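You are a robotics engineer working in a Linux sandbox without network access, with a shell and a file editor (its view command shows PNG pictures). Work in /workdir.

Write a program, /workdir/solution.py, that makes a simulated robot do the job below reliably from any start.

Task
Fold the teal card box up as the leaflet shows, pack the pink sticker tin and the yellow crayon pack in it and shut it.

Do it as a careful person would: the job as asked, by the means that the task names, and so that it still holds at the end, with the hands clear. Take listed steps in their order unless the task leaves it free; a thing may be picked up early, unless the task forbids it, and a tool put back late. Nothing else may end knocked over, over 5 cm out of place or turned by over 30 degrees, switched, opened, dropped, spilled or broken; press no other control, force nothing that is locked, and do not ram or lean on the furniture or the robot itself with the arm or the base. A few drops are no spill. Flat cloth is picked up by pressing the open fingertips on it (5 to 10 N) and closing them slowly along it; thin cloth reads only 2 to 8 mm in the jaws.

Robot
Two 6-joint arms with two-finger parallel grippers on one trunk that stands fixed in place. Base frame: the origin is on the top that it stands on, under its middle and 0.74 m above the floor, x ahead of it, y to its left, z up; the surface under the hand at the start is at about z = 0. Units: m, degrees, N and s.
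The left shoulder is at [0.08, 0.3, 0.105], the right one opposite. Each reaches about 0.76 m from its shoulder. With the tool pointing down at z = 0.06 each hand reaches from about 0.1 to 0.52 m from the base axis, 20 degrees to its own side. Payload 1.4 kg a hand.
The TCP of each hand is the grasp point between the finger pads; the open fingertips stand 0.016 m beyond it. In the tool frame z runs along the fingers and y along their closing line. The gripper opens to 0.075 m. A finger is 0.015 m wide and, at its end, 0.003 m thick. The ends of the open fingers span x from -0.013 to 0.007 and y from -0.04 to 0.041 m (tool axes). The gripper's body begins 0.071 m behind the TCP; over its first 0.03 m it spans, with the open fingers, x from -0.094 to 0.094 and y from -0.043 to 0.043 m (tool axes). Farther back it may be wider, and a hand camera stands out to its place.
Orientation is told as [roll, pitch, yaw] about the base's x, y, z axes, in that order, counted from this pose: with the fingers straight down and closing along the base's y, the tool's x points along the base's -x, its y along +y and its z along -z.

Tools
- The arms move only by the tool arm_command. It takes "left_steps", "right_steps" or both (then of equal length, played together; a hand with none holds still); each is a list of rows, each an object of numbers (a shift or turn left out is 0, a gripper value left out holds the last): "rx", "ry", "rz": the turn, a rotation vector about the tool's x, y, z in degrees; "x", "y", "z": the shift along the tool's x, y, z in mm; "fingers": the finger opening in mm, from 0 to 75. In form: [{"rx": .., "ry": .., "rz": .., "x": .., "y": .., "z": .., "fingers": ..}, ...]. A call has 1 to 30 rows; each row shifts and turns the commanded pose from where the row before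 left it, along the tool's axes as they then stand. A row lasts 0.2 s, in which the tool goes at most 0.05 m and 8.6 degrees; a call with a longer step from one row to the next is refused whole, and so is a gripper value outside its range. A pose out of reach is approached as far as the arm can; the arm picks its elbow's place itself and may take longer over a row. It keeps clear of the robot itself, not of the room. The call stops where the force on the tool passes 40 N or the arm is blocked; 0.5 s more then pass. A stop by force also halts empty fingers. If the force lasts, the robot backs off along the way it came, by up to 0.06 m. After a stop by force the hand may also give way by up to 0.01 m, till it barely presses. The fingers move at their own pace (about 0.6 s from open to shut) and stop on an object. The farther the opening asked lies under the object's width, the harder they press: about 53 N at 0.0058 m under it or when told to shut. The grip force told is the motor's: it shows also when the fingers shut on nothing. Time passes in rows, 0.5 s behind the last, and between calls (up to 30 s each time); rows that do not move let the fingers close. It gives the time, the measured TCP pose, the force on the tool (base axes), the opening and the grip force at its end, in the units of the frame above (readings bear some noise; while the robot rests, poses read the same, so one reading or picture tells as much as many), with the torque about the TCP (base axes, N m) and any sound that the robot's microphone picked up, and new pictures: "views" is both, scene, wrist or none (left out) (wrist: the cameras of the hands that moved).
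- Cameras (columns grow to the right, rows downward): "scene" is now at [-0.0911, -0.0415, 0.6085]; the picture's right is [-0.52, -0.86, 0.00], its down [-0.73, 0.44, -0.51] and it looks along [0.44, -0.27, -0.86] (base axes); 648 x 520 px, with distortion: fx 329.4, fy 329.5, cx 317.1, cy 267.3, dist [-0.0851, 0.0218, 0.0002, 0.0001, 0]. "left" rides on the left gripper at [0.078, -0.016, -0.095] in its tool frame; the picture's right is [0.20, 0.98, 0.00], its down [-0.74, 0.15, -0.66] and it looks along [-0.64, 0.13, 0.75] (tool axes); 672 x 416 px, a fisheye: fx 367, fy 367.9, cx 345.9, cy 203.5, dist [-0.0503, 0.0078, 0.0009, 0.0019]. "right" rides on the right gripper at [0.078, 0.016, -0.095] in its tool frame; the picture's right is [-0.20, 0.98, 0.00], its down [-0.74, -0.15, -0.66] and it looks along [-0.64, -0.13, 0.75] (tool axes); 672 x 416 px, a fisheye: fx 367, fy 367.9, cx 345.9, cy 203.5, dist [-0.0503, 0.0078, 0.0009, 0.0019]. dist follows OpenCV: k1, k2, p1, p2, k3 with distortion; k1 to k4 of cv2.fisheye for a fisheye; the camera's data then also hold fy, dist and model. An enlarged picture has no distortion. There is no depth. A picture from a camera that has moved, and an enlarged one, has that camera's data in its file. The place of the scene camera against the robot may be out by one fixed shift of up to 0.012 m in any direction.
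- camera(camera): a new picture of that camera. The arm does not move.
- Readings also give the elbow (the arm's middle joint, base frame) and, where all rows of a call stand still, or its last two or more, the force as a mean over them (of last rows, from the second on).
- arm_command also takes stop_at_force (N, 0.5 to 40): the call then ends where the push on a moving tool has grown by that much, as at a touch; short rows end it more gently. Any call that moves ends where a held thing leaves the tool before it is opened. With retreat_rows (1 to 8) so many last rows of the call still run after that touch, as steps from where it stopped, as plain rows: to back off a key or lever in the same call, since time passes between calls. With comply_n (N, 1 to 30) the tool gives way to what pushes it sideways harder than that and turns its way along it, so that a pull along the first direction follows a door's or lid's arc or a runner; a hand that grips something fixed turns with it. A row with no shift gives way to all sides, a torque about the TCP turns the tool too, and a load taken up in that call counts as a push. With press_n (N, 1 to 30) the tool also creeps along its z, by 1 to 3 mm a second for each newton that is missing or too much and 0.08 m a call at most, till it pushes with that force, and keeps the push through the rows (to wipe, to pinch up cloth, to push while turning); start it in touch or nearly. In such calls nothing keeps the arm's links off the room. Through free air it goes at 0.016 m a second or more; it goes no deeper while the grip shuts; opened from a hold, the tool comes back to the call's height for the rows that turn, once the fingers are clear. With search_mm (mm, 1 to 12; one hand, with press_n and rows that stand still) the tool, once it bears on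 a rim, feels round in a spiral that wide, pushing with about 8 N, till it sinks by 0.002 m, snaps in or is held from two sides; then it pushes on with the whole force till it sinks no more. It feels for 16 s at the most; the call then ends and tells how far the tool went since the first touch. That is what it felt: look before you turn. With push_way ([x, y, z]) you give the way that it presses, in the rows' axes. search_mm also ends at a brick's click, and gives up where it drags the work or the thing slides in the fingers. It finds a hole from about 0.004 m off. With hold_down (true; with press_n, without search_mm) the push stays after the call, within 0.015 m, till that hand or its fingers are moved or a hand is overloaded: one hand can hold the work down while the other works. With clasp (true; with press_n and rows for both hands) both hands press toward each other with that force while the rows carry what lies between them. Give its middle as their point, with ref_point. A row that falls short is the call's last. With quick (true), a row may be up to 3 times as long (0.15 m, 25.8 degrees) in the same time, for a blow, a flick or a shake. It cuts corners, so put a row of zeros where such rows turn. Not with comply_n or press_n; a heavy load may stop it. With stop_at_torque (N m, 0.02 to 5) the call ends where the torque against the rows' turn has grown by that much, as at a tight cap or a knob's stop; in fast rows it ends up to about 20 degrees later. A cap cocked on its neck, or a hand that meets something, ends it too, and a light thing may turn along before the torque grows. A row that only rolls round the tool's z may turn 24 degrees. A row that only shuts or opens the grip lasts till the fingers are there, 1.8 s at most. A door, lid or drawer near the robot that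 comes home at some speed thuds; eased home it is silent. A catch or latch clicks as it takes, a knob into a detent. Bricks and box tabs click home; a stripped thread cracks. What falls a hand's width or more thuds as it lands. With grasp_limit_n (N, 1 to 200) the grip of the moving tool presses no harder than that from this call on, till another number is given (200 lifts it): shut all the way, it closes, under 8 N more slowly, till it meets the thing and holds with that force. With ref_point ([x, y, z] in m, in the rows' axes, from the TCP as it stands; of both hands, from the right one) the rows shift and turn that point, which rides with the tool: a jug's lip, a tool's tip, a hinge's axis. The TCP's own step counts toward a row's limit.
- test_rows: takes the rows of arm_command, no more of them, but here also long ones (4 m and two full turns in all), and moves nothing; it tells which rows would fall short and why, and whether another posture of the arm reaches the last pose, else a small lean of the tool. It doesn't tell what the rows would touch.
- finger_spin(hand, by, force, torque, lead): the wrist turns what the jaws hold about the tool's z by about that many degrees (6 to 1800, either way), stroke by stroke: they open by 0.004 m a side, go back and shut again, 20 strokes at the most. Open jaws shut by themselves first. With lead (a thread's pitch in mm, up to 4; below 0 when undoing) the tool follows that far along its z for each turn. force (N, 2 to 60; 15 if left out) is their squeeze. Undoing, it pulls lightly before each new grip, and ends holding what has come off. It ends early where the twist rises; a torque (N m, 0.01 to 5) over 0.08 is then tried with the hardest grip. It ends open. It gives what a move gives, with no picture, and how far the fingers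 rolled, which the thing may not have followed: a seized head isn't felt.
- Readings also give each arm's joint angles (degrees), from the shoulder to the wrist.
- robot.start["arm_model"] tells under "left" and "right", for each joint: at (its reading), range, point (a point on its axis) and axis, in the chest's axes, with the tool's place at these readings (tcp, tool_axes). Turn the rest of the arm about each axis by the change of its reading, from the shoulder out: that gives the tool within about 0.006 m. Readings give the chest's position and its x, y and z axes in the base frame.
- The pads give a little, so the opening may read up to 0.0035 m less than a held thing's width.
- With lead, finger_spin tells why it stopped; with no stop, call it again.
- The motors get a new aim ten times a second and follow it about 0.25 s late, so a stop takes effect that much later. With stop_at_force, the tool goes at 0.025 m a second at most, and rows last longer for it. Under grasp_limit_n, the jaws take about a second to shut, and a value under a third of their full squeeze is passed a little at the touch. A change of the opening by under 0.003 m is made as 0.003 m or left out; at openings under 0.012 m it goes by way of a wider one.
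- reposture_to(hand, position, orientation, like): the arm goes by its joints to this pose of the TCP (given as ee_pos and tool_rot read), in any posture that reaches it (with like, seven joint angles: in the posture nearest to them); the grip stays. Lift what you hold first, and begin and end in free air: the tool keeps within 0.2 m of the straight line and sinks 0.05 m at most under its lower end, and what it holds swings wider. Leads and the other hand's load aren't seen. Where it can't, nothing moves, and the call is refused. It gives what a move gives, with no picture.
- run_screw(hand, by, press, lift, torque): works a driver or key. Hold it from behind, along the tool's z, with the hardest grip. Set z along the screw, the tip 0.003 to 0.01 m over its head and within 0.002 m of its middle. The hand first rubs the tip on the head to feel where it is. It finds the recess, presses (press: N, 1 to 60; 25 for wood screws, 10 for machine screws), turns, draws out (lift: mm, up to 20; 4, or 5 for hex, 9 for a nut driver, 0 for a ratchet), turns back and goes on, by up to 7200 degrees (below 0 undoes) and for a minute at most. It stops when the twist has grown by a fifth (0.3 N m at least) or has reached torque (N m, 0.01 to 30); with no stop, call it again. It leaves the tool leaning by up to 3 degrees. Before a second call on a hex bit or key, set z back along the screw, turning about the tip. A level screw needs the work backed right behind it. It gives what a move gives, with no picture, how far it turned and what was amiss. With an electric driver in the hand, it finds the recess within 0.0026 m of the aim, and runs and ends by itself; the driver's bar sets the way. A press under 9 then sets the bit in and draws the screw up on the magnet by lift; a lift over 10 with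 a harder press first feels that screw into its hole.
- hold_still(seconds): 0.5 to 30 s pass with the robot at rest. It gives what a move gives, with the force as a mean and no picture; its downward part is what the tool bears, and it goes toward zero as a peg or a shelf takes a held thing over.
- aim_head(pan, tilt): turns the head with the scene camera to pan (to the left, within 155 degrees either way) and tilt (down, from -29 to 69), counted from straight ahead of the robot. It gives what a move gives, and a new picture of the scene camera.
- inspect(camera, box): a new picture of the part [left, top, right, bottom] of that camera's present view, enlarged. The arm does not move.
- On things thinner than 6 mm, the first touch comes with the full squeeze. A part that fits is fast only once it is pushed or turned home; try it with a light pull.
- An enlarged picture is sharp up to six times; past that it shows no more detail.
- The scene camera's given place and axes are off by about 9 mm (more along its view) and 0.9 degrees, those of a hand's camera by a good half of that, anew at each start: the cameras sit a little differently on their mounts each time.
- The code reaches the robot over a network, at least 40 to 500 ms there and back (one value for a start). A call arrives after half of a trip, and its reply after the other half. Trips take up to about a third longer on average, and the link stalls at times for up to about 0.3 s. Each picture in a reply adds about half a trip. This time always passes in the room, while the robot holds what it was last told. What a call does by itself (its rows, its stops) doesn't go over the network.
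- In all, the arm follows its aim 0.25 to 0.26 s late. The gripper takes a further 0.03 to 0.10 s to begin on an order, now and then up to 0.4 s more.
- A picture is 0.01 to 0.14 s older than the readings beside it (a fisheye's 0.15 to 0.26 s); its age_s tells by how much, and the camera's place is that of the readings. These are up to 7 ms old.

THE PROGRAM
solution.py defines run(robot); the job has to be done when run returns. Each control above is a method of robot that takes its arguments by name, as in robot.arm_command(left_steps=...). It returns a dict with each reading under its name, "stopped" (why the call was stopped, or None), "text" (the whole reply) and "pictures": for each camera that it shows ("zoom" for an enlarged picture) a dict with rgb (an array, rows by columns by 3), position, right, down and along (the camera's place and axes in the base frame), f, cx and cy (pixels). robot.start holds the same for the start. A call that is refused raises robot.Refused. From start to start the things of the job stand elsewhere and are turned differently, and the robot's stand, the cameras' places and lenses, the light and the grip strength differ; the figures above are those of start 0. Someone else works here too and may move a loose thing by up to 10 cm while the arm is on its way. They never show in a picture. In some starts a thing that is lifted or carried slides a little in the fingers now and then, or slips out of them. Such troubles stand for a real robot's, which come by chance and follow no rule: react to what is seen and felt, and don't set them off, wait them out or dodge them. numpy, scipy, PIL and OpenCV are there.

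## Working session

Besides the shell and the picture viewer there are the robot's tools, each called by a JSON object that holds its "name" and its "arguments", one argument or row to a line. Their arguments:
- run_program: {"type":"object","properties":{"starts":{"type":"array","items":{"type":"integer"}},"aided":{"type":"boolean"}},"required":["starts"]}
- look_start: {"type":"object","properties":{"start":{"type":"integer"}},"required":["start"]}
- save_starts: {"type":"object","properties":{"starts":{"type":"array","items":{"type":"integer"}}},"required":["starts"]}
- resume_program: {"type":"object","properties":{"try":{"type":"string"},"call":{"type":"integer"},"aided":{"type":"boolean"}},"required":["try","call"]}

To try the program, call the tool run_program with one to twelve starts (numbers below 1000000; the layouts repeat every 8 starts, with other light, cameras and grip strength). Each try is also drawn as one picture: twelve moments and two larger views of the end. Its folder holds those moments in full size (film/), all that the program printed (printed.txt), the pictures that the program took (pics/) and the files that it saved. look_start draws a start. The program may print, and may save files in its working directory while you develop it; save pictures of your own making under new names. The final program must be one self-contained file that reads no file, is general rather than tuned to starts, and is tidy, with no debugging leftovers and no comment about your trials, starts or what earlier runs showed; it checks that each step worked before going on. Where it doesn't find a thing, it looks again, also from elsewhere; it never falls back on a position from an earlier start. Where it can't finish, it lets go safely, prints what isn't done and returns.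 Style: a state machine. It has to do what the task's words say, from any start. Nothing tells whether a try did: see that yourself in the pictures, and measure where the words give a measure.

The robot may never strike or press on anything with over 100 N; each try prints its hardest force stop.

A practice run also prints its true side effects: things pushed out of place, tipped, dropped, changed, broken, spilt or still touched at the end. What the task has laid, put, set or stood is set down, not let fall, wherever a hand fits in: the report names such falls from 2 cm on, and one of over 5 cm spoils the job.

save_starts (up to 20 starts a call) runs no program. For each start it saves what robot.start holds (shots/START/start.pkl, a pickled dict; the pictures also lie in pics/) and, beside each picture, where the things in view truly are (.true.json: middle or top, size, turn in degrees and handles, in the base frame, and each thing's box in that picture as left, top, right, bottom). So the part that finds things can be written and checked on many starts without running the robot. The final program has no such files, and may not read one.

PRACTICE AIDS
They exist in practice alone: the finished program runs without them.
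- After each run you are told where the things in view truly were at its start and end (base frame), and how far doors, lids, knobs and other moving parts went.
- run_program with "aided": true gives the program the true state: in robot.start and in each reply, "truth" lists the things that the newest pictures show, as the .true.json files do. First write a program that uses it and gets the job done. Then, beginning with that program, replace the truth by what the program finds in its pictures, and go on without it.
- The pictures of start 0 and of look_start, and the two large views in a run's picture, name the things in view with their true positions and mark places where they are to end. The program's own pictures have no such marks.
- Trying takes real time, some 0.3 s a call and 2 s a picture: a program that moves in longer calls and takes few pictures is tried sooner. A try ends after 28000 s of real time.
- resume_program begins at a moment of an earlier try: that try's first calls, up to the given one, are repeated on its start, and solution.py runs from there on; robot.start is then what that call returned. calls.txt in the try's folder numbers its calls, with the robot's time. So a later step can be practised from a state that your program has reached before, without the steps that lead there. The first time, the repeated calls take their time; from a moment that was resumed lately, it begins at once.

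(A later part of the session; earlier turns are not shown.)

```bash
cd /workdir && cat src/d_plan.py
```

```text
# ---------------------------------------------------------------- choosing how to do a stroke

GOOD_ENOUGH, WORKABLE = 6.0, -12.0
FLIPS = (1, -1)
BEHIND_TIPS = [i for i in range(HAND_COUNT) if i >= FINGER_COUNT or i % len(FINGER_BALLS) > 1]
PARKINGS = np.array([[turn, *fold, 0, 0] for turn in range(-40, 91, 10) for fold in ((-10, 95, 80), (-35, 112, 82))], float)
ASIDE = 18


def parkings(hand):
    """Folded postures, turned from the middle to the arm's own side."""
    return PARKINGS * [1 if hand == "left" else -1, 1, 1, 1, 1, 1]


def idle_cover(room, hand):
    """The other arm, parked out of this one's way."""
    return room.covers(OTHER[hand], parkings(OTHER[hand])[ASIDE], 0)[0]


def worth(clearance):
    return np.interp(clearance, [-100, 0, 6, 20], [-500, -40, 8, 20])


def holds_at(spots, height=CARD, yaws=range(0, 360, 30)):
    """Ways to press shut fingertips on the spots (x, y, cost)."""
    slants = ((14, 0, 0), (0, 0, 1.5), (27, 0, 2.5), (14, 16, 2), (14, -16, 2))
    return [(cost + extra, fingertip(shift(x, y, height) @ spin("z", yaw) @ spin("x", lean) @ spin("y", -tilt), 1))
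            for x, y, cost in spots for yaw in yaws for tilt, lean, extra in slants]


def grips_on(box, walls, places=(-40, 0, 40)):
    """Ways to take one of these standing walls between the pads, from above."""
    frames = box.changed(HOME).frames()
    return [(abs(x) * 0.04 + abs(tilt) * 0.15, fingertip(frames[wall] @ shift(x, 32, 0) @ spin("x", -90) @ spin("y", tilt), flip))
            for wall in walls for x in places for tilt in (-25, -12, 0, 12, 25) for flip in FLIPS]


class Hold:
    """A way for the second hand to help. gap: its opening; touched: panels it may meet; span: which of the
    working hand's key poses it is there for; moves: shifts of its pose that it goes through."""
    gap, touched, span, moves = 0.0, (), slice(None), np.array([HOME])

    def __init__(self, options):
        self.costs, self.poses = map(np.array, zip(*options))

    def weed(self, blocks, working):
        """Drop the options that are in the way of the box, and put those first that leave the working hand room."""
        holding = hand_balls(self.poses, self.gap, 0)
        clear = (Room(blocks, None).distance(holding) - BALL_RADII[:HAND_COUNT]).min(1)
        apart = np.linalg.norm(holding[:, FINGER_COUNT:, None] - working, axis=-1).min((1, 2))
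        order = np.argsort(self.costs - worth(clear) - 0.1 * np.minimum(apart, 130))
        kept = order[clear[order] > min(0, clear.max() - 3)]
        self.costs, self.poses = self.costs[kept], self.poses[kept]


class Press(Hold):
    """Hold the box with shut fingertips pressed on its flat parts."""

    def __init__(self, spots, force=18):
        super().__init__(holds_at(spots))
        self.force = force

    def take(self, job, arm, pose):
        arm.travel(shift(z=30) @ pose, job.room(), 0)
        if not self.touched:
            job.register(arm, needed=False)
        arm.move([shift(z=25) @ pose, shift(z=5) @ pose])
        arm.stay(7, press_n=self.force, hold_down=True)
        show(arm, "hold")
        if (arm.pose() - pose)[2, 3] < -11:
            raise Hitch("the holding hand has missed the box")

    def leave(self, arm):
        arm.rise(25, step=8)


class Clamp(Hold):
    """Hold the box by a side wall, upright, so that the front wall comes to a stop against it."""
    gap, touched = 30.0, ("right side", "left side")

    def __init__(self, box):
        super().__init__(grips_on(box.changed(folds=dict.fromkeys(self.touched, 92)), self.touched, (-45, -20, 0, 20, 45)))

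    def take(self, job, arm, pose):
        arm.travel(pose @ shift(z=-45), job.room(), 40)
        job.register(arm)
        arm.move([pose @ shift(z=-40), shift(z=2) @ pose])
        arm.stay(3, 0, grasp_limit_n=200)
        if arm.gap() > 8:
            raise Hitch("the side is not between the pads")
        arm.stay(5, press_n=12, hold_down=True)
        show(arm, "hold")

    def leave(self, arm):
        arm.stay(2, self.gap)
        arm.back_off(50)


class Seat(Hold):
    """Press on the top of the double front wall, which drives its tabs into their slots."""
    touched, span = ("front wall", "wall top", "inner wall"), slice(-1, None)

    def __init__(self):
        super().__init__(holds_at([(x, -76, abs(x) * 0.01) for x in (-75, -50, 50, 75)], 83, (60, 90, 120, 240, 270, 300)))

    def take(self, job, arm, pose):
        arm.travel(pose, job.around.including(job.hoped.blocks()), 0)
        arm.move([shift(z=-15) @ pose])

    @staticmethod
    def push(arm, force):
        arm.stay(11, press_n=force, hold_down=True)
        show(arm, "pressed")

    def leave(self, arm):
        arm.rise(30, step=8)


class Brace(Press):
    """Hold the box by pressing on the top of its front wall, leaning out of the lid's way."""
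    touched, span, force = Seat.touched, slice(5), 12

    def __init__(self):
        Hold.__init__(self, [(abs(x) * 0.04 + abs(tilt) * 0.1 + lean * 0.1 + abs(turn) * 0.05,
                              fingertip(shift(x, -79, 62) @ spin("x", lean) @ spin("y", tilt) @ spin("z", turn), flip))
                             for x in (-40, 0, 40) for lean in (10, 16, 22) for tilt in (-14, 0, 14) for turn in (-45, -22, 0, 22, 45)
                             for flip in FLIPS])


class Poke(Hold):
    """Reach for the box's front with one finger over the other; the lower one goes through these points."""
    gap, touched, span = 50.0, tuple(PANELS), slice(5, None)

    def __init__(self, points):
        super().__init__([(abs(lean - 50) * 0.1 + abs(aside) * 0.08 + abs(roll) * 0.08,
                           fingertip(shift(*points[0]) @ spin("z", aside) @ spin("x", lean) @ spin("z", roll), flip, self.gap / 2))
                          for lean in (36, 47, 58, 69) for aside in (-36, -18, 0, 18, 36) for roll in (-30, 0, 30) for flip in FLIPS
                          if aside * roll <= 0])
        self.moves = np.array([shift(*point - points[0]) for point in points])

    def leave(self, arm):
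        arm.back_off(30)


class Stroke:
    """Work on the box by one hand, while the other may help. Poses are in the box's frame.

    ways: (cost, key poses, settings); gap: the fingers' opening; touched: panels that the working hand may meet;
    holds: what the other hand does, in turn; folds: the creases' angles at the stroke's far end; swept: for each
    key pose, the moving panels that only the fingertips may meet.
    """
    name = "lid"

    def __init__(self, box, ways, gap, touched, holds=(), folds=None, swept=()):
        self.box, self.gap, self.touched, self.holds, self.folds = box, gap, touched, holds, folds
        self.swept = [Room(blocks, None) for blocks in swept]
        clear = self.clear_of_swept(hand_balls(np.array([way[1] for way in ways]), gap, 0), BEHIND_TIPS)
        ways = sorted(((cost + max(6 - room, 0), *way) for (cost, *way), room in zip(ways, clear) if room > -4), key=lambda way: way[0])
        self.costs, self.poses = np.array([way[0] for way in ways]), np.array([way[1] for way in ways])
        self.settings = [way[2] for way in ways]
        for hold in holds:
            working = hand_balls(self.poses[:2], gap, 0)[:, :, FINGER_COUNT:-3].mean(0).reshape(-1, 3)
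            hold.weed(self.in_the_way(hold, box.changed(HOME)), working)

    def vary(self, failures):
        """Shuffle the preferences, so that a stroke that has failed is done in another way."""
        for choice in (self, *self.holds):
            choice.costs = choice.costs + CHANCE.uniform(0, 4 * min(failures, 3), len(choice.costs))

    def clear_of_swept(self, centres, chosen):
        """Least distance of the chosen balls from the moving panels; centres: by way, key pose and ball."""
        return np.min([np.full(len(centres), np.inf)] + [(room.distance(centres[:, i, chosen]) - BALL_RADII[chosen]).min(1)
                                                         for i, room in enumerate(self.swept)], 0)

    def in_the_way(self, hold, box):
        return (box.blocks(hold.touched) + box.changed(folds=self.folds).blocks(set(PANELS) - set(self.touched) | set(hold.touched))
                + [(box.place @ frame, half) for room in self.swept[hold.span] for frame, half in room.blocks])

    def key_poses(self, place):
        return place @ self.poses

    @staticmethod
    def ranked(room, hand, poses, costs, gap, most):
        """Clearances, costs, indices and joint angles of the reachable ones among the pose lists, the best first."""
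        joints = joints_for(hand, poses)
        chosen = np.flatnonzero(room.joint_room(hand, joints).min(1) > 0.5)[:most]
        if not len(chosen):
            return [], [], [], []
        clear = room.clearance(hand, joints[chosen].reshape(-1, 6), gap, True).reshape(len(chosen), -1).min(1)
        costs = costs[chosen] + room.reluctance(hand, joints[chosen])
        order = np.argsort(costs - worth(clear))
        return clear[order], costs[order], chosen[order], joints[chosen[order]]

    def best(self, place, around, least=-np.inf):
        """(score, working hand, its way's index, the other hand's poses) with the box at that place; no hand if none beats least."""
        box, best = self.box.changed(place), (least, None, None, None)
        for hand in HANDS:
            idle = None if self.holds else idle_cover(around, hand)
            helps, room = None, around.including(box.blocks(self.touched), idle)
            for clear, cost, index, joints in list(zip(*self.ranked(room, hand, self.key_poses(place), self.costs, self.gap, 100)))[:24]:
                poses = []
                if worth(clear) - cost <= best[0]:
                    break
                if helps is None:
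                    helps = [self.helps(hold, OTHER[hand], box, around) for hold in self.holds]
                if None in helps:
                    break
                working = room.covers(hand, joints, self.gap).astype(np.float32)
                clear = min(clear, self.clear_of_swept(carry(inverse(place), working[None, :, 0]), IS_LINK)[0])
                for hold, (clears, costs, chosen, covers) in zip(self.holds, helps):
                    clears, costs = np.minimum(clears, clear), cost + costs
                    for cover in working[hold.span][::-1]:
                        hopeful = worth(clears) - costs > best[0]
                        if hopeful.any():
                            clears[hopeful] = np.minimum(clears[hopeful], arms_apart(covers[hopeful], cover))
                    pick = (worth(clears) - costs).argmax()
                    clear, cost, poses = clears[pick], costs[pick], poses + [place @ hold.poses[chosen[pick]]]
                if worth(clear) - cost > best[0]:
                    best = (worth(clear) - cost, hand, index, poses)
        return best

    def helps(self, hold, hand, box, around):
        """Clearances, costs, indices and covers of the hold's options that this hand can reach, or None."""
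        room = around.including(self.in_the_way(hold, box))
        clear, costs, chosen, joints = self.ranked(room, hand, box.place @ hold.moves @ hold.poses[:, None], hold.costs, hold.gap, 130)
        return (clear, costs, chosen, room.covers(hand, joints[:, 0], hold.gap).astype(np.float32)) if len(chosen) else None
```

```bash
cd /workdir && for f in runs/07[0-7]_start*/out.txt runs/06[5-9]_start*/out.txt; do if grep -q 'SOUND heard click' $f; then echo "== $f"; grep -B3 -A1 -m1 'SOUND heard click' $f | sed -E 's/ +/ /g; s/lag \[[^]]*\]//; s/box [0-9]* -?[0-9]* -?[0-9]*//; s/(lfe|rfe|ls|rs)=[0-9]* ?//g' | cut -c1-110; fi; done | head -120; grep -n -A32 '^CARD' src/a_geom.py
```

```text
== runs/073_start18/out.txt
 down r tip [-46.6 -64.5 34.2]  F [-5.4 -5.3 33.4] gap 41.0  0 fw=90 iw=110 wt=19 
 squeezed r tip [-45.4 -70.7 33. ]  F [-8.3 -2.4 29.4] gap 32.3  0 fw=89 iw=112 wt=28 
 pressed l tip [ 71.7 -76.9 67.4]  F [-0.4 1.1 21.4] gap 0.0  0 fw=90 iw=120 wt=60 
SOUND heard click, click
 pressed l tip [ 70.3 -74.3 59.2]  F [-1.2 1.2 27.2] gap 0.0  0 fw=90 iw=99 wt=81 
== runs/073_start19/out.txt
 down r tip [-45.8 -62.3 35.1]  F [ 1.7 -4.1 25.2] gap 45.8  0 iw=109 wt=14 fw=90 
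 squeezed r tip [-44.9 -68.7 34.4]  F [ 0.6 -2.8 25.5] gap 35.6  0 iw=113 wt=19 fw=90 
 pressed l tip [ 74.7 -76.5 64.1]  F [ 4. 0.5 21.3] gap 0.0  1 iw=120 wt=60 fw=90 
SOUND heard click, click
 pressed l tip [ 73.2 -74.6 57.3]  F [ 4.2 1.2 28. ] gap 0.0  0 iw=91 wt=89 fw=90 
== runs/073_start20/out.txt
 down r tip [-45.6 -60.6 40.5]  F [ 1.5 -6.3 25.5] gap 47.0  0 iw=106 fw=90 wt=7 
 squeezed r tip [-45. -67.5 39.7]  F [-1.3 -3.1 25.4] gap 35.0  0 iw=111 fw=90 wt=11 
 pressed l tip [ 76.1 -76.3 61.8]  F [ 3.8 0.6 20.1] gap 0.0  1 bw=-2 iw=119 fw=90 wt=60 
SOUND heard click, click
STOPPED call 499 [[74.6, 44.2, 0.0, 51.0, 80.6, 100.3, 64.0], [-0.7, -1.4, -1.5]] ['do:1490', 'back_off:484']
== runs/073_start21/out.txt
 down r tip [-40.7 -63.4 36.9]  F [-2.9 -5.9 26.1] gap 45.2  0 iw=108 wt=10 fw=90 
 squeezed r tip [-40.2 -69.7 36.9]  F [-3.3 -0.8 26.5] gap 34.4  0 iw=111 wt=16 fw=90 
 pressed l tip [ 76.6 -76.8 64. ]  F [-0.2 1. 20.9] gap 0.0  0 iw=119 wt=60 fw=90 
SOUND heard click, click
 pressed l tip [ 74.7 -75.1 55.2]  F [-2.2 1.2 28.2] gap 0.0  0 iw=94 wt=86 fw=90 
== runs/073_start22/out.txt
 down r tip [-42.8 -67.4 34.9]  F [-1.9 -3.1 24.1] gap 33.7  0 iw=106 wt=34 fw=90 
 squeezed r tip [-42. -73.9 32.7]  F [-2.2 -2.6 19. ] gap 21.3  0 iw=115 wt=43 fw=90 
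 pressed l tip [ 73.3 -76.6 62.7]  F [-0.6 1. 19.9] gap 0.0  0 iw=120 wt=60 fw=90 
SOUND heard click, click
 pressed l tip [ 71.6 -74.4 53.5]  F [-2.1 2.8 29.3] gap 0.0  0 iw=100 wt=80 fw=90 
== runs/074_start17/out.txt
 pressed l tip [ 75.9 -79.5 64.9]  F [-0.9 1.1 9.2] gap 0.0  0 iw=110 fw=90 wt=70 
 pressed l tip [ 75.7 -79.2 64.1]  F [-1.9 1.8 19.4] gap 0.0  0 iw=110 fw=90 wt=70 
 pressed l tip [ 75.6 -77. 57.8]  F [-2.6 2.5 29.4] gap 0.0  0 iw=109 fw=90 wt=71 
SOUND heard click, click
 pressed l tip [ 75.5 -77. 56.5]  F [-3.8 2.9 27.9] gap 0.0  1 iw=99 fw=90 wt=81 
228:CARD = 3.0
229-HOME = np.eye(4)
230-CREASE = {name: shift(x, y) @ spin("z", way) for name, (_, x, y, way, _) in PANELS.items()}
231-OUTLINE = {name: np.array(panel[4], float) for name, panel in PANELS.items()}
232-EDGE = {name: outline[:, 1].max() for name, outline in OUTLINE.items()} | {"inner wall": 56.5}
233-
234-
235-class Box:
236-    """Where the box lies and how far each crease is folded."""
237-
238-    def __init__(self, place, folds=None):
239-        self.place = place
240-        self.folds = dict.fromkeys(PANELS, 0.0) | (folds or {})
241-
242-    def changed(self, place=None, folds=None):
243-        return Box(self.place if place is None else place, self.folds | (folds or {}))
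244-
245-    def frames(self):
246-        frames = {None: self.place @ shift(z=CARD / 2)}
247-        for name, panel in PANELS.items():
248-            frames[name] = frames[panel[0]] @ CREASE[name] @ spin("x", self.folds[name])
249-        del frames[None]
250-        return frames
251-
252-    def crease(self, name):
253-        """The panel's frame as it would be with its own crease flat."""
254-        return self.frames()[name] @ spin("x", -self.folds[name])
255-
256-    def edge_height(self, name):
257-        return carry(self.frames()[name], [0, EDGE[name], -CARD / 2])[2]
258-
259-    def corners(self):
260-        return {name: carry(frame, np.c_[OUTLINE[name], np.zeros(len(OUTLINE[name]))]) for name, frame in self.frames().items()}
```

```bash
cd /workdir && cat src/b_rig.py
```

```text
# ---------------------------------------------------------------- driving the arms

class Hitch(Exception):
    """A step did not go as planned."""


class NoWay(Hitch):
    """An arm can't get where it should."""


class Stuck(Exception):
    """The job can't be finished."""


ROW_KEYS = ("rx", "ry", "rz", "x", "y", "z")


class Arm:
    """One arm. Poses are true ones: the offsets found for its joints stand between them and the readings."""

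    def __init__(self, rig, hand):
        self.rig, self.hand = rig, hand
        self.offsets = rig.offsets[hand]
        self.command = self.reading()
        self.command_known, self.engaged, self.loaded = False, False, False

    def other(self):
        return self.rig.arms[OTHER[self.hand]]

    def reading(self):
        reply = self.rig.reply
        pose = shift(*np.array(reply[self.hand + "_ee_pos"]) * 1000)
        pose[:3, :3] = Rotation.from_euler("xyz", reply[self.hand + "_tool_rot"], degrees=True).as_matrix() @ DOWN[:3, :3]
        return pose

    def joints(self):
        return joints_for(self.hand, self.reading()) + self.offsets

    def pose(self):
        return pose_at(self.hand, self.joints())

    def aim(self):
        return pose_at(self.hand, joints_for(self.hand, self.command) + self.offsets)

    def gap(self):
        return self.rig.reply[self.hand + "_finger_gap"] * 1000

    def cover(self, room):
        return room.covers(self.hand, self.joints(), self.gap())[0]

    def force(self):
        return np.array(self.rig.reply[self.hand + "_ft_force"])

    def torque(self):
        return np.array(self.rig.reply[self.hand + "_ft_torque"])

    def play(self, poses, gaps=None, push=-UP, **options):
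        """Go through the poses, a row for each. Card that slides out from between the fingers is no reason to stop."""
        gaps, self.engaged = [gaps] * len(poses) if np.ndim(gaps) == 0 else gaps, True
        joints = joints_for(self.hand, np.array(poses)) - self.offsets
        if joint_room(joints).min() < -25:
            raise Hitch(f"the {self.hand} arm can't reach that far")
        ahead = list(zip(pose_at(self.hand, np.array([within_range(self.hand, row) for row in joints])), gaps))
        while ahead:
            steps, last = [], self.command
            for pose, gap in ahead:
                steps += [(step, gap) for step in between(last, pose, 48, 8.4)]
                last = pose
            rows = [dict(zip(ROW_KEYS, map(float, untwist(inverse(start) @ step))))
                    | ({} if gap is None else {"fingers": float(np.clip(gap, 0, WIDE))})
                    for start, (step, gap) in zip([self.command] + [step for step, _ in steps], steps[:30])]
            if "press_n" in options:
                options["push_way"] = [float(v) for v in push @ self.command[:3, :3]]
            reply = self.rig.ask("arm_command", **{self.hand + "_steps": rows}, **options)
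            trouble = reply["stopped"] or next((value for key, value in reply.items() if "out of reach" in key), None)
            if trouble:
                self.command, self.command_known = self.reading(), False
                slid = re.search(r"row (\d+).*left the tool", trouble)
                if not slid:
                    self.rig.barred += [(self.hand, self.joints())] * ("force" not in trouble)
                    raise Hitch(f"{self.hand} arm: {trouble}")
                P(trouble)
                ahead = steps[int(slid[1]):]
                continue
            self.command, ahead = steps[len(rows) - 1][0].copy(), steps[len(rows):]
            if "press_n" in options:
                self.command[:3, 3] += push * ((self.reading() - self.command)[:3, 3] @ push)
                self.command_known = False
        return self.rig.reply

    def move(self, poses, gap=None, step=20.0, turn=5.0, **options):
        """Go through the poses along straight lines."""
        starts = [self.aim(), *poses]
        self.play([pose for a, b in zip(starts, poses) for pose in between(a, b, step, turn)], gap, **options)

    def stay(self, rows, gap=None, **options):
        return self.play([self.aim()] * rows, gap, **options)

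    def rise(self, height, step=12.0):
        self.move([shift(z=height) @ self.aim()], step=step)

    def back_off(self, distance):
        """Draw the fingers out along themselves."""
        self.move([self.aim() @ shift(z=-distance)], step=15)

    def resync(self):
        """Pressing moves the commanded pose by an untold amount; in free air, set it anew."""
        if self.command_known:
            return
        pose = self.reading()
        turn = Rotation.from_matrix(pose[:3, :3] @ DOWN[:3, :3]).as_euler("xyz", degrees=True)
        try:
            self.rig.ask("reposture_to", hand=self.hand, position=[float(v) for v in pose[:3, 3] / 1000],
                         orientation=[float(v) for v in turn], like=self.rig.reply[self.hand + "_joint angles"])
            self.command, self.command_known = pose, True
        except Hitch as hitch:
            P(hitch)
            self.command[2, 3] = pose[2, 3]

    def travel(self, goal, room, gap=None, wary=()):
        """Go to a pose or to joint angles by a way that is clear, if possible also of the blocks that it is wary of."""
        self.resync()
        goal = joints_for(self.hand, goal) if goal.ndim == 2 else goal
        goal = within_range(self.hand, goal - self.offsets) + self.offsets
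        start = joints_for(self.hand, self.aim())
        if np.abs(goal - start).max() < 1.5 and gap is None:
            return
        cover, width = self.other().cover(room), max(self.gap(), gap or 0)
        wary = [block for block, clear in zip(wary, Room(list(wary), room.offsets).clearances(self.hand, start[None], width)[0]) if clear > 0]
        ways = (find_way(room.including(blocks, cover), self.hand, start, goal, width, want) for blocks, want in ((wary, 14), ([], 9), ([], 3)))
        if room.including([], cover).clearance(self.hand, goal[None], width)[0] < -12 or not (way := next(filter(None, ways), None)):
            if gap is not None and gap < self.gap() - 10:
                self.stay(3, gap)
                return self.travel(pose_at(self.hand, goal), room, None, wary)
            P("   no way", self.hand, room.including([], cover).clearances(self.hand, np.array([start, goal]), width).min(0))
            self.rig.barred.append((self.hand, goal))
            raise NoWay(f"no clear way for the {self.hand} arm")
        self.play(pose_at(self.hand, np.vstack([joint_line(a, b, 5.0)[1:] for a, b in zip(way, way[1:])])), gap)
        self.engaged = False


class Rig:
    """The robot, its newest readings and its two arms."""

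    def __init__(self, robot):
        self.robot, self.reply, self.clicks, self.barred = robot, robot.start, 0, []
        self.offsets = {hand: np.zeros(6) for hand in HANDS}
        self.arms = {hand: Arm(self, hand) for hand in HANDS}

    def ask(self, control, **arguments):
        try:
            reply = getattr(self.robot, control)(**arguments)
        except self.robot.Refused as refusal:
            raise Hitch(f"{control} refused: {refusal}") from refusal
        if "left_ee_pos" in reply:
            self.reply = reply
        self.clicks += str(reply.get("heard")).count("click")
        return reply
```

```bash
cd /workdir && sed -n '445,476p' runs/079_start26/calls.txt | cut -c1-210; grep -A16 'def do' bak/src_073/e_strokes.py | grep -A40 'path, clicks' | head -5; sed -n '/class RollInnerWall/,/class TurnEar/p' bak/src_073/e_strokes.py | tail -24; sed -n 205,228p src/a_geom.py; cat dev/multi.py
```

```text
445 1173.9 s arm_command
446 1174.9 s reposture_to
447 1177.4 s arm_command
448 1178.5 s arm_command
449 1181.6 s arm_command
450 1184.7 s arm_command
451 1186.3 s arm_command
452 1189.4 s arm_command
453 1192.4 s arm_command
454 1194.6 s arm_command
455 1197.6 s arm_command
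456 1200.7 s arm_command
457 1202.2 s arm_command
458 1205.3 s arm_command
459 1208.4 s arm_command
460 1210.2 s arm_command
461 1213.3 s arm_command
462 1216.3 s arm_command
463 1218.0 s arm_command
464 1221.0 s arm_command
465 1224.1 s arm_command
466 1225.9 s arm_command
467 1229.1 s arm_command
468 1230.6 s arm_command
469 1233.7 s arm_command
470 1235.4 s arm_command
471 1237.1 s arm_command
472 1238.2 s reposture_to
473 1242.4 s arm_command
474 1249.1 s arm_command
475 1249.5 s inspect
476 1264.7 s arm_command
        show(arm, "squeezed")
        clamp, seat, other = *self.holds, arm.other()
        clamp.leave(other)
        job.box, clicks = job.box.changed(folds=dict.fromkeys(FRONT, 90)), job.rig.clicks
        seat.take(job, other, holds[1])
        for _ in range(3):
            seat.push(other, 20)
            if arm.gap() > 12:
                raise Hitch("the inner wall has not gone down")
            arm.stay(2, 0, grasp_limit_n=8)
            for _ in range(2):
                if job.rig.clicks == clicks:
                    seat.push(other, 30)
            if job.rig.clicks > clicks:
                break
            seat.push(other, 6)
            arm.stay(3, 0, grasp_limit_n=200)
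        arm.stay(2, 30, grasp_limit_n=200)
        if job.rig.clicks < clicks + 2:
            seat.push(other, 30)
        arm.back_off(60)


class TurnEar(Stroke):
PANELS = {
    "base": (None, 0, 0, 0, mirrored([(91.5, -81.5), (91.5, 81.5)])),
    "right side": ("base", 91.5, 0, -90, SIDE),
    "left side": ("base", -91.5, 0, 90, SIDE),
    "right front ear": ("right side", 77.9, 28.7, -90, ear(-1)),
    "right back ear": ("right side", -77.9, 28.7, 90, ear(1)),
    "left front ear": ("left side", -77.9, 28.7, 90, ear(1)),
    "left back ear": ("left side", 77.9, 28.7, -90, ear(-1)),
    "front wall": ("base", 0, -81.4, 180, mirrored([(93.3, 0), (93.3, 58)])),
    "wall top": ("front wall", 0, 58, 0, mirrored([(88.7, 0), (88.7, 6.8)])),
    "inner wall": ("wall top", 0, 6.8, 0, mirrored([(88.8, 0), (86, 56.5), (68, 56.5), (66.4, 59.5), (34.6, 59.5), (32.6, 56.5)])),
    "back wall": ("base", 0, 81.6, 0, mirrored([(92, 0), (92, 58.2)])),
    "lid": ("back wall", 0, 58.2, 0, mirrored([(87.9, 0), (87.9, 153.2)])),
    "right lid wing": ("lid", 87.9, 77, -90, wing(-1)),
    "left lid wing": ("lid", -87.9, 77, 90, wing(1)),
    "lid flap": ("lid", 0, 153.2, 0, mirrored([(82.5, 0), (70.8, 49.6)])),
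}
SIDES = ("right side", "left side")
EARS = ("right back ear", "left back ear", "right front ear", "left front ear")
FRONT = ("front wall", "wall top", "inner wall")
HINGES = ("back wall", "lid")
LID_PARTS = ("right lid wing", "left lid wing", "lid flap")
LID_SWING = [dict(zip(HINGES, angles)) for angles in ((0, 0), (20, 20), (37, 16), (45, 35), (51, 54), (70, 45), (88, 37), (88, 58), (88, 76), (89, 91))]
CARD = 3.0
# multi.py RUN:N:state[:stop] ... : build solution.py that resumes any of these
import sys,base64,subprocess
out='CASES=[\n'
for a in sys.argv[1:]:
    run,n,st,*stop=a.split(':')
    t=[float(l.split()[1]) for l in open('/workdir/runs/%s/calls.txt'%run) if l.split() and l.split()[0]==n][0]
    out+='(%r,%r,%r,%r),\n'%(t,base64.b64encode(open('/workdir/runs/%s/state_%s.pkl'%(run,n),'rb').read()).decode(),st,stop[0] if stop else None)
out+=''']
_run=run
def run(robot):
    global STATE,main
    t,STATE,st,stop=min(CASES,key=lambda c:abs(c[0]-robot.start['time_s']))
    P('CASE',t,robot.start['time_s'],st,stop)
    def main(b):
        if stop: setattr(b,stop,lambda:None)
        b.run(getattr(b,st))
    _run(robot)
'''
open('/tmp/x_multi.py','w').write(out)
subprocess.run(['/workdir/dev/m.sh','/tmp/x_multi.py'])
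```

```bash
cd /workdir && cat > dev/seat.py <<'EOF'
import numpy as np, math
def run(robot):
    out=open('out.txt','w'); T={}; S={'click':0}
    def note(r,tag):
        for t in r.get('truth') or []: T[t['name'][14:]]=t
        fw,wt,iw=(T[n]['now'] for n in('front wall','wall top','inner wall')); s,c=lambda a:math.sin(math.radians(a)),lambda a:math.cos(math.radians(a))
        y=-(58*c(fw)+6.8*c(fw+wt)+59.5*c(fw+wt+iw)); z=58*s(fw)+6.8*s(fw+wt)+59.5*s(fw+wt+iw)
        h=r.get('heard'); S['click']+=bool(h and 'click' in str(h))
        print('%-14s fw %.1f wt %.1f iw %.1f  y %.1f z %.2f  gap %.1f gf %.0f FL %.0f FR %.0f zL %.1f ears %s tilt %s'%(tag,fw,wt,iw,y,z,r['right_finger_gap']*1e3,r['right_gripper_force'],r['left_ft_force'][2],r['right_ft_force'][2],r['left_ee_pos'][2]*1e3,[T[n]['now'] for n in('left front ear','right front ear') if n in T],T['']['tilt'] if '' in T else ''),h or '',r.get('stopped') or '',file=out,flush=True)
        S['r']=r
    from scipy.spatial.transform import Rotation
    def down(hand):
        R=Rotation.from_euler('xyz',S['r'][hand+'_tool_rot'],degrees=True).as_matrix()@np.diag([-1,1,-1.]); return [float(v) for v in np.array([0,0,-1.])@R]
    def push(f,n=11): note(robot.arm_command(left_steps=[{}]*0+[dict(x=0)]*n,press_n=f,hold_down=True,push_way=down('left')),'push %d'%f)
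    def grip(g,lim,n=3): note(robot.arm_command(right_steps=[dict(fingers=g)]*n,grasp_limit_n=lim),'grip %g %g'%(g,lim))
    def sink(hand,mm,n=2): note(robot.arm_command(**{hand+'_steps':[dict(zip('xyz',np.array(down(hand))*mm/n))]*n}),'sink %s %g'%(hand[0],mm))
    note(robot.start,'start')
    for line in EXP.split(';'):
        if not S['click']: eval(line)
EOF
cat > dev/seatx.sh <<'EOF'
#!/bin/bash
cd /workdir; (cat dev/seat.py; echo "EXP='''$1'''") > solution.py
EOF
chmod +x dev/seatx.sh; dev/seatx.sh 'push(8);grip(13.5,8);push(30);push(8);grip(0,8);push(30);push(30);grip(0,3);grip(0,15);grip(0,30);grip(0,200);grip(0,8);sink("left",4);push(30);grip(12,8);grip(0,20);grip(0,40);grip(15,8);grip(0,200);grip(30,200)'
```

```text
(no output)
```

{"name": "resume_program", "arguments": {
  "try": "079_start26",
  "call": 449,
  "aided": true
}}

```text
start 26: the program ran to its end; ended at 1219 s after 18 calls; force stops 1, the hardest at 42 N; side effects: mail box roll is still touched; picture: runs/080_start26/film.png
truly, at the start (base frame, m): teal card box middle [0.165, 0.125, 0.002], turned 12.0 degrees; pink sticker tin middle [0.037, -0.107, 0.009], turned 11.0 degrees; teal card box inside top [0.165, 0.127, 0.003], turned 12.0 degrees; yellow crayon pack middle [0.219, -0.141, 0.008], turned 6.0 degrees; teal card box right back ear middle [0.261, 0.256, 0.002], turned to 0.0 degrees (shut 90.0, open 0.0); card box leaflet middle [0.459, 0.308, 0.133], turned -76.0 degrees; teal card box right lid wing middle [0.227, 0.363, 0.002], turned to 0.0 degrees (shut 90.0, open 0.0); teal card box right side middle [0.283, 0.15, 0.002], turned to -0.0 degrees (shut 90.0, open 0.0); teal card box back wall middle [0.142, 0.234, 0.002], turned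 to -0.0 degrees (shut 90.0, open 0.0); teal card box lid middle [0.12, 0.337, 0.002], turned to 0.0 degrees (shut 90.0, open 0.0); teal card box lid flap middle [0.1, 0.436, 0.002], turned to 0.0 degrees (shut 90.0, open 0.0); teal card box right front ear middle [0.305, 0.045, 0.002], turned to -0.0 degrees (shut 90.0, open 0.0); teal card box left lid wing middle [0.013, 0.318, 0.002], turned to 0.0 degrees (shut 90.0, open 0.0); teal card box left back ear middle [0.025, 0.206, 0.002], turned to 0.0 degrees (shut 90.0, open 0.0); teal card box front wall middle [0.188, 0.017, 0.002], turned to -0.0 degrees (shut 90.0, open 0.0); teal card box inner wall middle [0.202, -0.046, 0.002], turned to -0.0 degrees (shut 90.0, open 0.0)
truly, at the end (base frame, m): teal card box middle [0.218, 0.208, 0.003], turned 14.0 degrees; pink sticker tin middle [0.419, -0.368, 0.009], turned 15.0 degrees; teal card box inside top [0.218, 0.209, 0.004], turned 14.0 degrees; yellow crayon pack middle [0.263, -0.382, 0.008], turned 5.0 degrees; teal card box left front ear middle [0.178, 0.116, 0.03], turned to 89.6 degrees (shut 90.0, open 0.0); teal card box inner wall middle [0.236, 0.135, 0.032], turned to 98.5 degrees (shut 90.0, open 0.0); teal card box front wall middle [0.238, 0.128, 0.031], turned to 89.6 degrees (shut 90.0, open 0.0); teal card box right front ear middle [0.297, 0.146, 0.03], turned to 89.6 degrees (shut 90.0, open 0.0); teal card box wall top middle [0.237, 0.131, 0.06], turned to 80.7 degrees (shut 90.0, open 0.0); teal card box left side middle [0.13, 0.185, 0.032], turned to 91.3 degrees (shut 90.0, open 0.0); teal card box right side middle [0.307, 0.23, 0.032], turned to 90.5 degrees (shut 90.0, open 0.0); teal card box left back ear middle [0.139,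 0.269, 0.032], turned to 87.9 degrees (shut 90.0, open 0.0); teal card box right back ear middle [0.259, 0.297, 0.033], turned to 92.6 degrees (shut 90.0, open 0.0); teal card box back wall middle [0.191, 0.315, 0.004], turned to -1.3 degrees (shut 90.0, open 0.0); card box leaflet middle [0.459, 0.308, 0.133], turned -76.0 degrees; teal card box lid middle [0.165, 0.417, 0.003], turned to -0.2 degrees (shut 90.0, open 0.0)
truly, parts that move: teal card box right back ear turns from 90 (shut) to 0 (open) degrees: 0 at the start, -74.4 to 172.1 on the way, 92.6 at the end; teal card box right lid wing turns from 90 (shut) to 0 (open) degrees: 0 at the start, 0 to 0.3 on the way, 0.3 at the end; teal card box right side turns from 90 (shut) to 0 (open) degrees: -0 at the start, -0 to 160.2 on the way, 90.5 at the end; teal card box back wall turns from 90 (shut) to 0 (open) degrees: -0 at the start, -1.3 to 0.4 on the way, -1.3 at the end; teal card box lid turns from 90 (shut) to 0 (open) degrees: 0 at the start, -0.2 to 0.3 on the way, -0.2 at the end; teal card box lid flap turns from 90 (shut) to 0 (open) degrees: 0 at the start, 0 to 0.2 on the way, 0.2 at the end; teal card box right front ear turns from 90 (shut) to 0 (open) degrees: -0 at the start, -74.4 to 155.2 on the way, 89.6 at the end; teal card box left lid wing turns from 90 (shut) to 0 (open) degrees: 0 at the start, 0 to 0.2 on the way, 0.2 at the end
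```

```bash
cd /workdir; cat runs/080_start26/out.txt
```

```text
start          fw 90.5 wt 58.9 iw 120.6  y 6.4 z 1.96  gap 8.5 gf 30 FL 20 FR 2 zL 77.5 ears [90.0, 90.0] tilt 1  
push 8         fw 90.5 wt 59.0 iw 120.5  y 6.4 z 1.95  gap 8.5 gf 31 FL 9 FR 2 zL 78.2 ears [90.0, 90.0] tilt 0  
grip 13.5 8    fw 89.9 wt 59.1 iw 114.5  y 12.5 z 2.38  gap 13.7 gf 1 FL 10 FR 2 zL 78.4 ears [89.6, 89.6] tilt 0  
push 30        fw 89.6 wt 70.6 iw 104.2  y 11.8 z 1.09  gap 13.5 gf 0 FL 30 FR -0 zL 71.9 ears [89.6, 89.6] tilt 0  
push 8         fw 89.6 wt 70.4 iw 104.2  y 12.0 z 1.13  gap 13.5 gf 1 FL 8 FR 0 zL 77.5 ears [89.6, 89.6] tilt 0  
grip 0 8       fw 90.0 wt 69.4 iw 110.6  y 6.4 z 0.89  gap 8.5 gf 38 FL 10 FR 0 zL 77.6 ears [89.6, 89.6] tilt 0  
push 30        fw 90.0 wt 69.7 iw 110.4  y 6.3 z 0.86  gap 8.6 gf 39 FL 29 FR 0 zL 71.8 ears [89.6, 89.6] tilt 0  
push 30        fw 90.0 wt 69.8 iw 110.3  y 6.3 z 0.85  gap 8.6 gf 39 FL 33 FR -0 zL 71.6 ears [89.6, 89.6] tilt 0  
grip 0 3       fw 90.0 wt 69.8 iw 110.3  y 6.3 z 0.85  gap 8.6 gf 39 FL 33 FR -0 zL 71.6 ears [89.6, 89.6] tilt 0  
grip 0 15      fw 90.0 wt 69.8 iw 110.2  y 6.4 z 0.85  gap 8.6 gf 38 FL 33 FR 0 zL 71.6 ears [89.6, 89.6] tilt 0  
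grip 0 30      fw 90.0 wt 69.9 iw 110.2  y 6.3 z 0.84  gap 8.6 gf 38 FL 32 FR -1 zL 71.6 ears [89.6, 89.6] tilt 0  
grip 0 200     fw 90.0 wt 69.9 iw 110.2  y 6.3 z 0.84  gap 8.6 gf 38 FL 32 FR 0 zL 71.6 ears [89.6, 89.6] tilt 0  
grip 0 8       fw 90.0 wt 69.9 iw 110.2  y 6.3 z 0.84  gap 8.6 gf 38 FL 32 FR 1 zL 71.6 ears [89.6, 89.6] tilt 0  
sink l 4       fw 90.0 wt 69.7 iw 110.4  y 6.3 z 0.86  gap 8.6 gf 38 FL 16 FR -0 zL 76.5 ears [89.6, 89.6] tilt 0  stopped in row 2 (left hand): the force on the tool passed its limit at 42 N (the readings are from after the stop); the commanded pose is now the measured one
push 30        fw 90.0 wt 69.8 iw 110.3  y 6.3 z 0.85  gap 8.6 gf 38 FL 30 FR -1 zL 71.6 ears [89.6, 89.6] tilt 0  
grip 12 8      fw 89.8 wt 71.7 iw 107.2  y 7.6 z 0.67  gap 11.5 gf 0 FL 29 FR 0 zL 71.4 ears [89.6, 89.6] tilt 0  
grip 0 20      fw 90.0 wt 73.7 iw 106.6  y 6.2 z 0.41  gap 8.6 gf 37 FL 29 FR -0 zL 71.2 ears [89.6, 89.6] tilt 0  
grip 0 40      fw 90.0 wt 73.7 iw 106.5  y 6.3 z 0.41  gap 8.6 gf 37 FL 29 FR 1 zL 71.2 ears [89.6, 89.6] tilt 0  
grip 15 8      fw 89.6 wt 80.7 iw 98.5  y 7.5 z -0.34  gap 14.6 gf 0 FL 34 FR 1 zL 70.5 ears [89.6, 89.6] tilt 1 click, click 
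```

```bash
cd /workdir && dev/seatx.sh 'push(30);grip(11,200);push(30);grip(0,200);grip(12,200);push(30);grip(0,200);grip(13,200);push(30)'
```

```text
(no output)
```

{"name": "resume_program", "arguments": {
  "try": "079_start26",
  "call": 449,
  "aided": true
}}

```text
start 26: the program ran to its end; ended at 1202 s after 9 calls; force stops 0; side effects: mail box roll is still touched; picture: runs/081_start26/film.png
truly, at the start (base frame, m): teal card box middle [0.165, 0.125, 0.002], turned 12.0 degrees; pink sticker tin middle [0.037, -0.107, 0.009], turned 11.0 degrees; teal card box inside top [0.165, 0.127, 0.003], turned 12.0 degrees; yellow crayon pack middle [0.219, -0.141, 0.008], turned 6.0 degrees; teal card box right back ear middle [0.261, 0.256, 0.002], turned to 0.0 degrees (shut 90.0, open 0.0); card box leaflet middle [0.459, 0.308, 0.133], turned -76.0 degrees; teal card box right lid wing middle [0.227, 0.363, 0.002], turned to 0.0 degrees (shut 90.0, open 0.0); teal card box right side middle [0.283, 0.15, 0.002], turned to -0.0 degrees (shut 90.0, open 0.0); teal card box back wall middle [0.142, 0.234, 0.002], turned to -0.0 degrees (shut 90.0, open 0.0); teal card box lid middle [0.12, 0.337, 0.002], turned to 0.0 degrees (shut 90.0, open 0.0); teal card box lid flap middle [0.1, 0.436, 0.002], turned to 0.0 degrees (shut 90.0, open 0.0); teal card box right front ear middle [0.305, 0.045, 0.002], turned to -0.0 degrees (shut 90.0, open 0.0); teal card box left lid wing middle [0.013, 0.318, 0.002], turned to 0.0 degrees (shut 90.0, open 0.0); teal card box left back ear middle [0.025, 0.206, 0.002], turned to 0.0 degrees (shut 90.0, open 0.0); teal card box front wall middle [0.188, 0.017, 0.002], turned to -0.0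 degrees (shut 90.0, open 0.0); teal card box inner wall middle [0.202, -0.046, 0.002], turned to -0.0 degrees (shut 90.0, open 0.0)
truly, at the end (base frame, m): teal card box middle [0.218, 0.207, 0.002], turned 14.0 degrees; pink sticker tin middle [0.419, -0.368, 0.009], turned 15.0 degrees; teal card box inside top [0.218, 0.209, 0.003], turned 14.0 degrees; yellow crayon pack middle [0.263, -0.382, 0.008], turned 5.0 degrees; teal card box left front ear middle [0.178, 0.116, 0.03], turned to 89.6 degrees (shut 90.0, open 0.0); teal card box front wall middle [0.238, 0.128, 0.031], turned to 89.8 degrees (shut 90.0, open 0.0); teal card box inner wall middle [0.237, 0.135, 0.033], turned to 108.7 degrees (shut 90.0, open 0.0); teal card box wall top middle [0.238, 0.131, 0.061], turned to 69.8 degrees (shut 90.0, open 0.0); teal card box left side middle [0.13, 0.185, 0.031], turned to 91.4 degrees (shut 90.0, open 0.0); teal card box right side middle [0.307, 0.23, 0.031], turned to 90.2 degrees (shut 90.0, open 0.0); teal card box left back ear middle [0.139, 0.269, 0.031], turned to 87.8 degrees (shut 90.0, open 0.0); teal card box right back ear middle [0.259, 0.297, 0.031], turned to 92.6 degrees (shut 90.0, open 0.0); teal card box back wall middle [0.191, 0.315, 0.002], turned to -0.5 degrees (shut 90.0, open 0.0); card box leaflet middle [0.459, 0.308, 0.133], turned -76.0 degrees; teal card box lid middle [0.165, 0.417, 0.002], turned to 0.0 degrees (shut 90.0, open 0.0); teal card box left lid wing middle [0.058, 0.393, 0.002], turned to 0.2 degrees (shut 90.0, open 0.0)
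truly, parts that move: teal card box right back ear turns from 90 (shut) to 0 (open) degrees: 0 at the start, 0 to 92.6 on the way, 92.6 at the end; teal card box right lid wing turns from 90 (shut) to 0 (open) degrees: 0 at the start, 0 to 0 on the way, 0 at the end; teal card box right side turns from 90 (shut) to 0 (open) degrees: -0 at the start, -0 to 91.5 on the way, 90.2 at the end; teal card box back wall turns from 90 (shut) to 0 (open) degrees: -0 at the start, -0.9 to -0 on the way, -0.5 at the end; teal card box lid turns from 90 (shut) to 0 (open) degrees: 0 at the start, -0.1 to 0 on the way, 0 at the end; teal card box lid flap turns from 90 (shut) to 0 (open) degrees: 0 at the start, 0 to 0 on the way, 0 at the end; teal card box right front ear turns from 90 (shut) to 0 (open) degrees: -0 at the start, -0 to -0 on the way, -0 at the end; teal card box left lid wing turns from 90 (shut) to 0 (open) degrees: 0 at the start, 0 to 0.2 on the way, 0.2 at the end
```

```bash
cd /workdir; cat runs/081_start26/out.txt; dev/seatx.sh 'push(8);grip(13.5,8);push(30);grip(0,200);grip(12,200,8);push(30);grip(0,200);grip(12,200,8);push(30);grip(0,200);grip(13,200);push(30)'
```

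```text
start          fw 90.5 wt 58.9 iw 120.6  y 6.4 z 1.96  gap 8.5 gf 30 FL 20 FR 2 zL 77.5 ears [90.0] tilt 1  
push 30        fw 90.4 wt 59.6 iw 120.0  y 6.3 z 1.90  gap 8.5 gf 31 FL 30 FR 2 zL 72.4 ears [90.0] tilt 1  
grip 11 200    fw 89.7 wt 70.2 iw 104.9  y 11.5 z 1.08  gap 12.4 gf 15 FL 31 FR 2 zL 71.8 ears [89.6] tilt 0  
push 30        fw 89.7 wt 69.9 iw 105.7  y 10.9 z 1.07  gap 12.1 gf 13 FL 30 FR 1 zL 71.8 ears [89.6] tilt 0  
grip 0 200     fw 90.0 wt 69.7 iw 110.4  y 6.3 z 0.86  gap 8.6 gf 38 FL 30 FR 0 zL 71.8 ears [89.6] tilt 0  
grip 12 200    fw 89.9 wt 69.4 iw 109.2  y 7.8 z 0.92  gap 11.5 gf 0 FL 30 FR -0 zL 71.8 ears [89.6] tilt 0  
push 30        fw 89.9 wt 69.4 iw 109.2  y 7.8 z 0.92  gap 11.5 gf 0 FL 30 FR -0 zL 71.8 ears [89.6] tilt 0  
grip 0 200     fw 90.0 wt 69.7 iw 110.4  y 6.3 z 0.86  gap 8.3 gf 58 FL 32 FR -1 zL 71.6 ears [89.6] tilt 0  
grip 13 200    fw 89.9 wt 69.6 iw 108.9  y 7.9 z 0.90  gap 13.3 gf 0 FL 30 FR 0 zL 71.5 ears [89.6] tilt 0  
push 30        fw 89.8 wt 69.8 iw 108.7  y 7.9 z 0.90  gap 13.3 gf 0 FL 30 FR -1 zL 71.6 ears [89.6] tilt 0  
```

{"name": "resume_program", "arguments": {
  "try": "079_start26",
  "call": 449,
  "aided": true
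}}

```text
start 26: the program ran to its end; ended at 1211 s after 12 calls; force stops 0; side effects: mail box roll is still touched; picture: runs/082_start26/film.png
truly, at the start (base frame, m): teal card box middle [0.165, 0.125, 0.002], turned 12.0 degrees; pink sticker tin middle [0.037, -0.107, 0.009], turned 11.0 degrees; teal card box inside top [0.165, 0.127, 0.003], turned 12.0 degrees; yellow crayon pack middle [0.219, -0.141, 0.008], turned 6.0 degrees; teal card box right back ear middle [0.261, 0.256, 0.002], turned to 0.0 degrees (shut 90.0, open 0.0); card box leaflet middle [0.459, 0.308, 0.133], turned -76.0 degrees; teal card box right lid wing middle [0.227, 0.363, 0.002], turned to 0.0 degrees (shut 90.0, open 0.0); teal card box right side middle [0.283, 0.15, 0.002], turned to -0.0 degrees (shut 90.0, open 0.0); teal card box back wall middle [0.142, 0.234, 0.002], turned to -0.0 degrees (shut 90.0, open 0.0); teal card box lid middle [0.12, 0.337, 0.002], turned to 0.0 degrees (shut 90.0, open 0.0); teal card box lid flap middle [0.1, 0.436, 0.002], turned to 0.0 degrees (shut 90.0, open 0.0); teal card box right front ear middle [0.305, 0.045, 0.002], turned to -0.0 degrees (shut 90.0, open 0.0); teal card box left lid wing middle [0.013, 0.318, 0.002], turned to 0.0 degrees (shut 90.0, open 0.0); teal card box left back ear middle [0.025, 0.206, 0.002], turned to 0.0 degrees (shut 90.0, open 0.0); teal card box front wall middle [0.188, 0.017, 0.002], turned to -0.0 degrees (shut 90.0, open 0.0); teal card box inner wall middle [0.202, -0.046, 0.002], turned to -0.0 degrees (shut 90.0, open 0.0)
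truly, at the end (base frame, m): teal card box middle [0.218, 0.207, 0.002], turned 14.0 degrees; pink sticker tin middle [0.419, -0.368, 0.009], turned 15.0 degrees; teal card box inside top [0.218, 0.209, 0.003], turned 14.0 degrees; yellow crayon pack middle [0.263, -0.382, 0.008], turned 5.0 degrees; teal card box left front ear middle [0.178, 0.116, 0.03], turned to 89.6 degrees (shut 90.0, open 0.0); teal card box inner wall middle [0.237, 0.135, 0.033], turned to 108.7 degrees (shut 90.0, open 0.0); teal card box front wall middle [0.238, 0.128, 0.031], turned to 89.8 degrees (shut 90.0, open 0.0); teal card box wall top middle [0.238, 0.131, 0.061], turned to 69.8 degrees (shut 90.0, open 0.0); teal card box left side middle [0.13, 0.185, 0.031], turned to 91.4 degrees (shut 90.0, open 0.0); teal card box right side middle [0.307, 0.23, 0.031], turned to 90.4 degrees (shut 90.0, open 0.0); teal card box left back ear middle [0.139, 0.269, 0.03], turned to 87.8 degrees (shut 90.0, open 0.0); teal card box right back ear middle [0.26, 0.297, 0.031], turned to 92.6 degrees (shut 90.0, open 0.0); teal card box back wall middle [0.191, 0.315, 0.002], turned to -0.5 degrees (shut 90.0, open 0.0); card box leaflet middle [0.459, 0.308, 0.133], turned -76.0 degrees; teal card box lid middle [0.165, 0.417, 0.002], turned to 0.1 degrees (shut 90.0, open 0.0); teal card box left lid wing middle [0.058, 0.394, 0.002], turned to 0.2 degrees (shut 90.0, open 0.0)
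truly, parts that move: teal card box right back ear turns from 90 (shut) to 0 (open) degrees: 0 at the start, 0 to 92.6 on the way, 92.6 at the end; teal card box right lid wing turns from 90 (shut) to 0 (open) degrees: 0 at the start, 0 to 0 on the way, 0 at the end; teal card box right side turns from 90 (shut) to 0 (open) degrees: -0 at the start, -0 to 91.5 on the way, 90.4 at the end; teal card box back wall turns from 90 (shut) to 0 (open) degrees: -0 at the start, -0.8 to -0 on the way, -0.5 at the end; teal card box lid turns from 90 (shut) to 0 (open) degrees: 0 at the start, -0.1 to 0.1 on the way, 0.1 at the end; teal card box lid flap turns from 90 (shut) to 0 (open) degrees: 0 at the start, 0 to 0 on the way, 0 at the end; teal card box right front ear turns from 90 (shut) to 0 (open) degrees: -0 at the start, -0 to -0 on the way, -0 at the end; teal card box left lid wing turns from 90 (shut) to 0 (open) degrees: 0 at the start, 0 to 0.2 on the way, 0.2 at the end
```

```bash
cd /workdir; cat runs/082_start26/out.txt
```

```text
start          fw 90.5 wt 58.9 iw 120.6  y 6.4 z 1.96  gap 8.5 gf 30 FL 20 FR 2 zL 77.5 ears [90.0] tilt 1  
push 8         fw 90.5 wt 59.0 iw 120.5  y 6.4 z 1.95  gap 8.5 gf 31 FL 9 FR 2 zL 78.2 ears [90.0] tilt 0  
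grip 13.5 8    fw 89.9 wt 59.2 iw 114.4  y 12.5 z 2.37  gap 13.7 gf 2 FL 10 FR 1 zL 78.2 ears [89.6] tilt 0  
push 30        fw 89.6 wt 70.6 iw 104.0  y 12.0 z 1.11  gap 13.7 gf 0 FL 29 FR 0 zL 71.6 ears [89.6] tilt 0  
grip 0 200     fw 90.1 wt 67.3 iw 112.7  y 6.3 z 1.11  gap 8.6 gf 34 FL 29 FR -1 zL 71.8 ears [89.7] tilt 0  
grip 12 200    fw 89.9 wt 69.6 iw 108.5  y 8.3 z 0.92  gap 11.5 gf 0 FL 29 FR -0 zL 71.7 ears [89.6] tilt 0  
push 30        fw 89.8 wt 69.7 iw 108.4  y 8.3 z 0.92  gap 11.5 gf 0 FL 30 FR -0 zL 71.6 ears [89.6] tilt 0  
grip 0 200     fw 90.0 wt 69.2 iw 110.8  y 6.4 z 0.91  gap 8.3 gf 58 FL 30 FR 1 zL 71.6 ears [89.6] tilt 0  
grip 12 200    fw 89.9 wt 69.5 iw 108.9  y 8.0 z 0.92  gap 12.4 gf 0 FL 30 FR 0 zL 71.6 ears [89.6] tilt 0  
push 30        fw 89.9 wt 69.5 iw 108.9  y 8.0 z 0.92  gap 12.4 gf 0 FL 32 FR 0 zL 71.4 ears [89.6] tilt 0  
grip 0 200     fw 90.0 wt 69.5 iw 110.6  y 6.3 z 0.88  gap 8.3 gf 58 FL 32 FR -0 zL 71.4 ears [89.6] tilt 0  
grip 13 200    fw 89.8 wt 69.7 iw 108.8  y 7.9 z 0.91  gap 13.3 gf 0 FL 31 FR -0 zL 71.4 ears [89.6] tilt 0  
push 30        fw 89.8 wt 69.8 iw 108.7  y 7.9 z 0.90  gap 13.3 gf 0 FL 29 FR -1 zL 71.5 ears [89.6] tilt 0  
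```

```bash
cd /workdir && dev/seatx.sh 'push(8);grip(8,200);grip(13,200);push(30);push(4);grip(9,200);grip(13,200);grip(8,200);grip(13,200);grip(7,200);grip(13,200);grip(6,200);grip(13,200);grip(0,8,7);grip(13,200);grip(0,5,7);grip(18,200);grip(0,8,3);grip(18,200);grip(0,12,3);grip(18,200);grip(8,200);push(30);push(4);grip(13,200);grip(7,200);push(30)'
```

```text
(no output)
```

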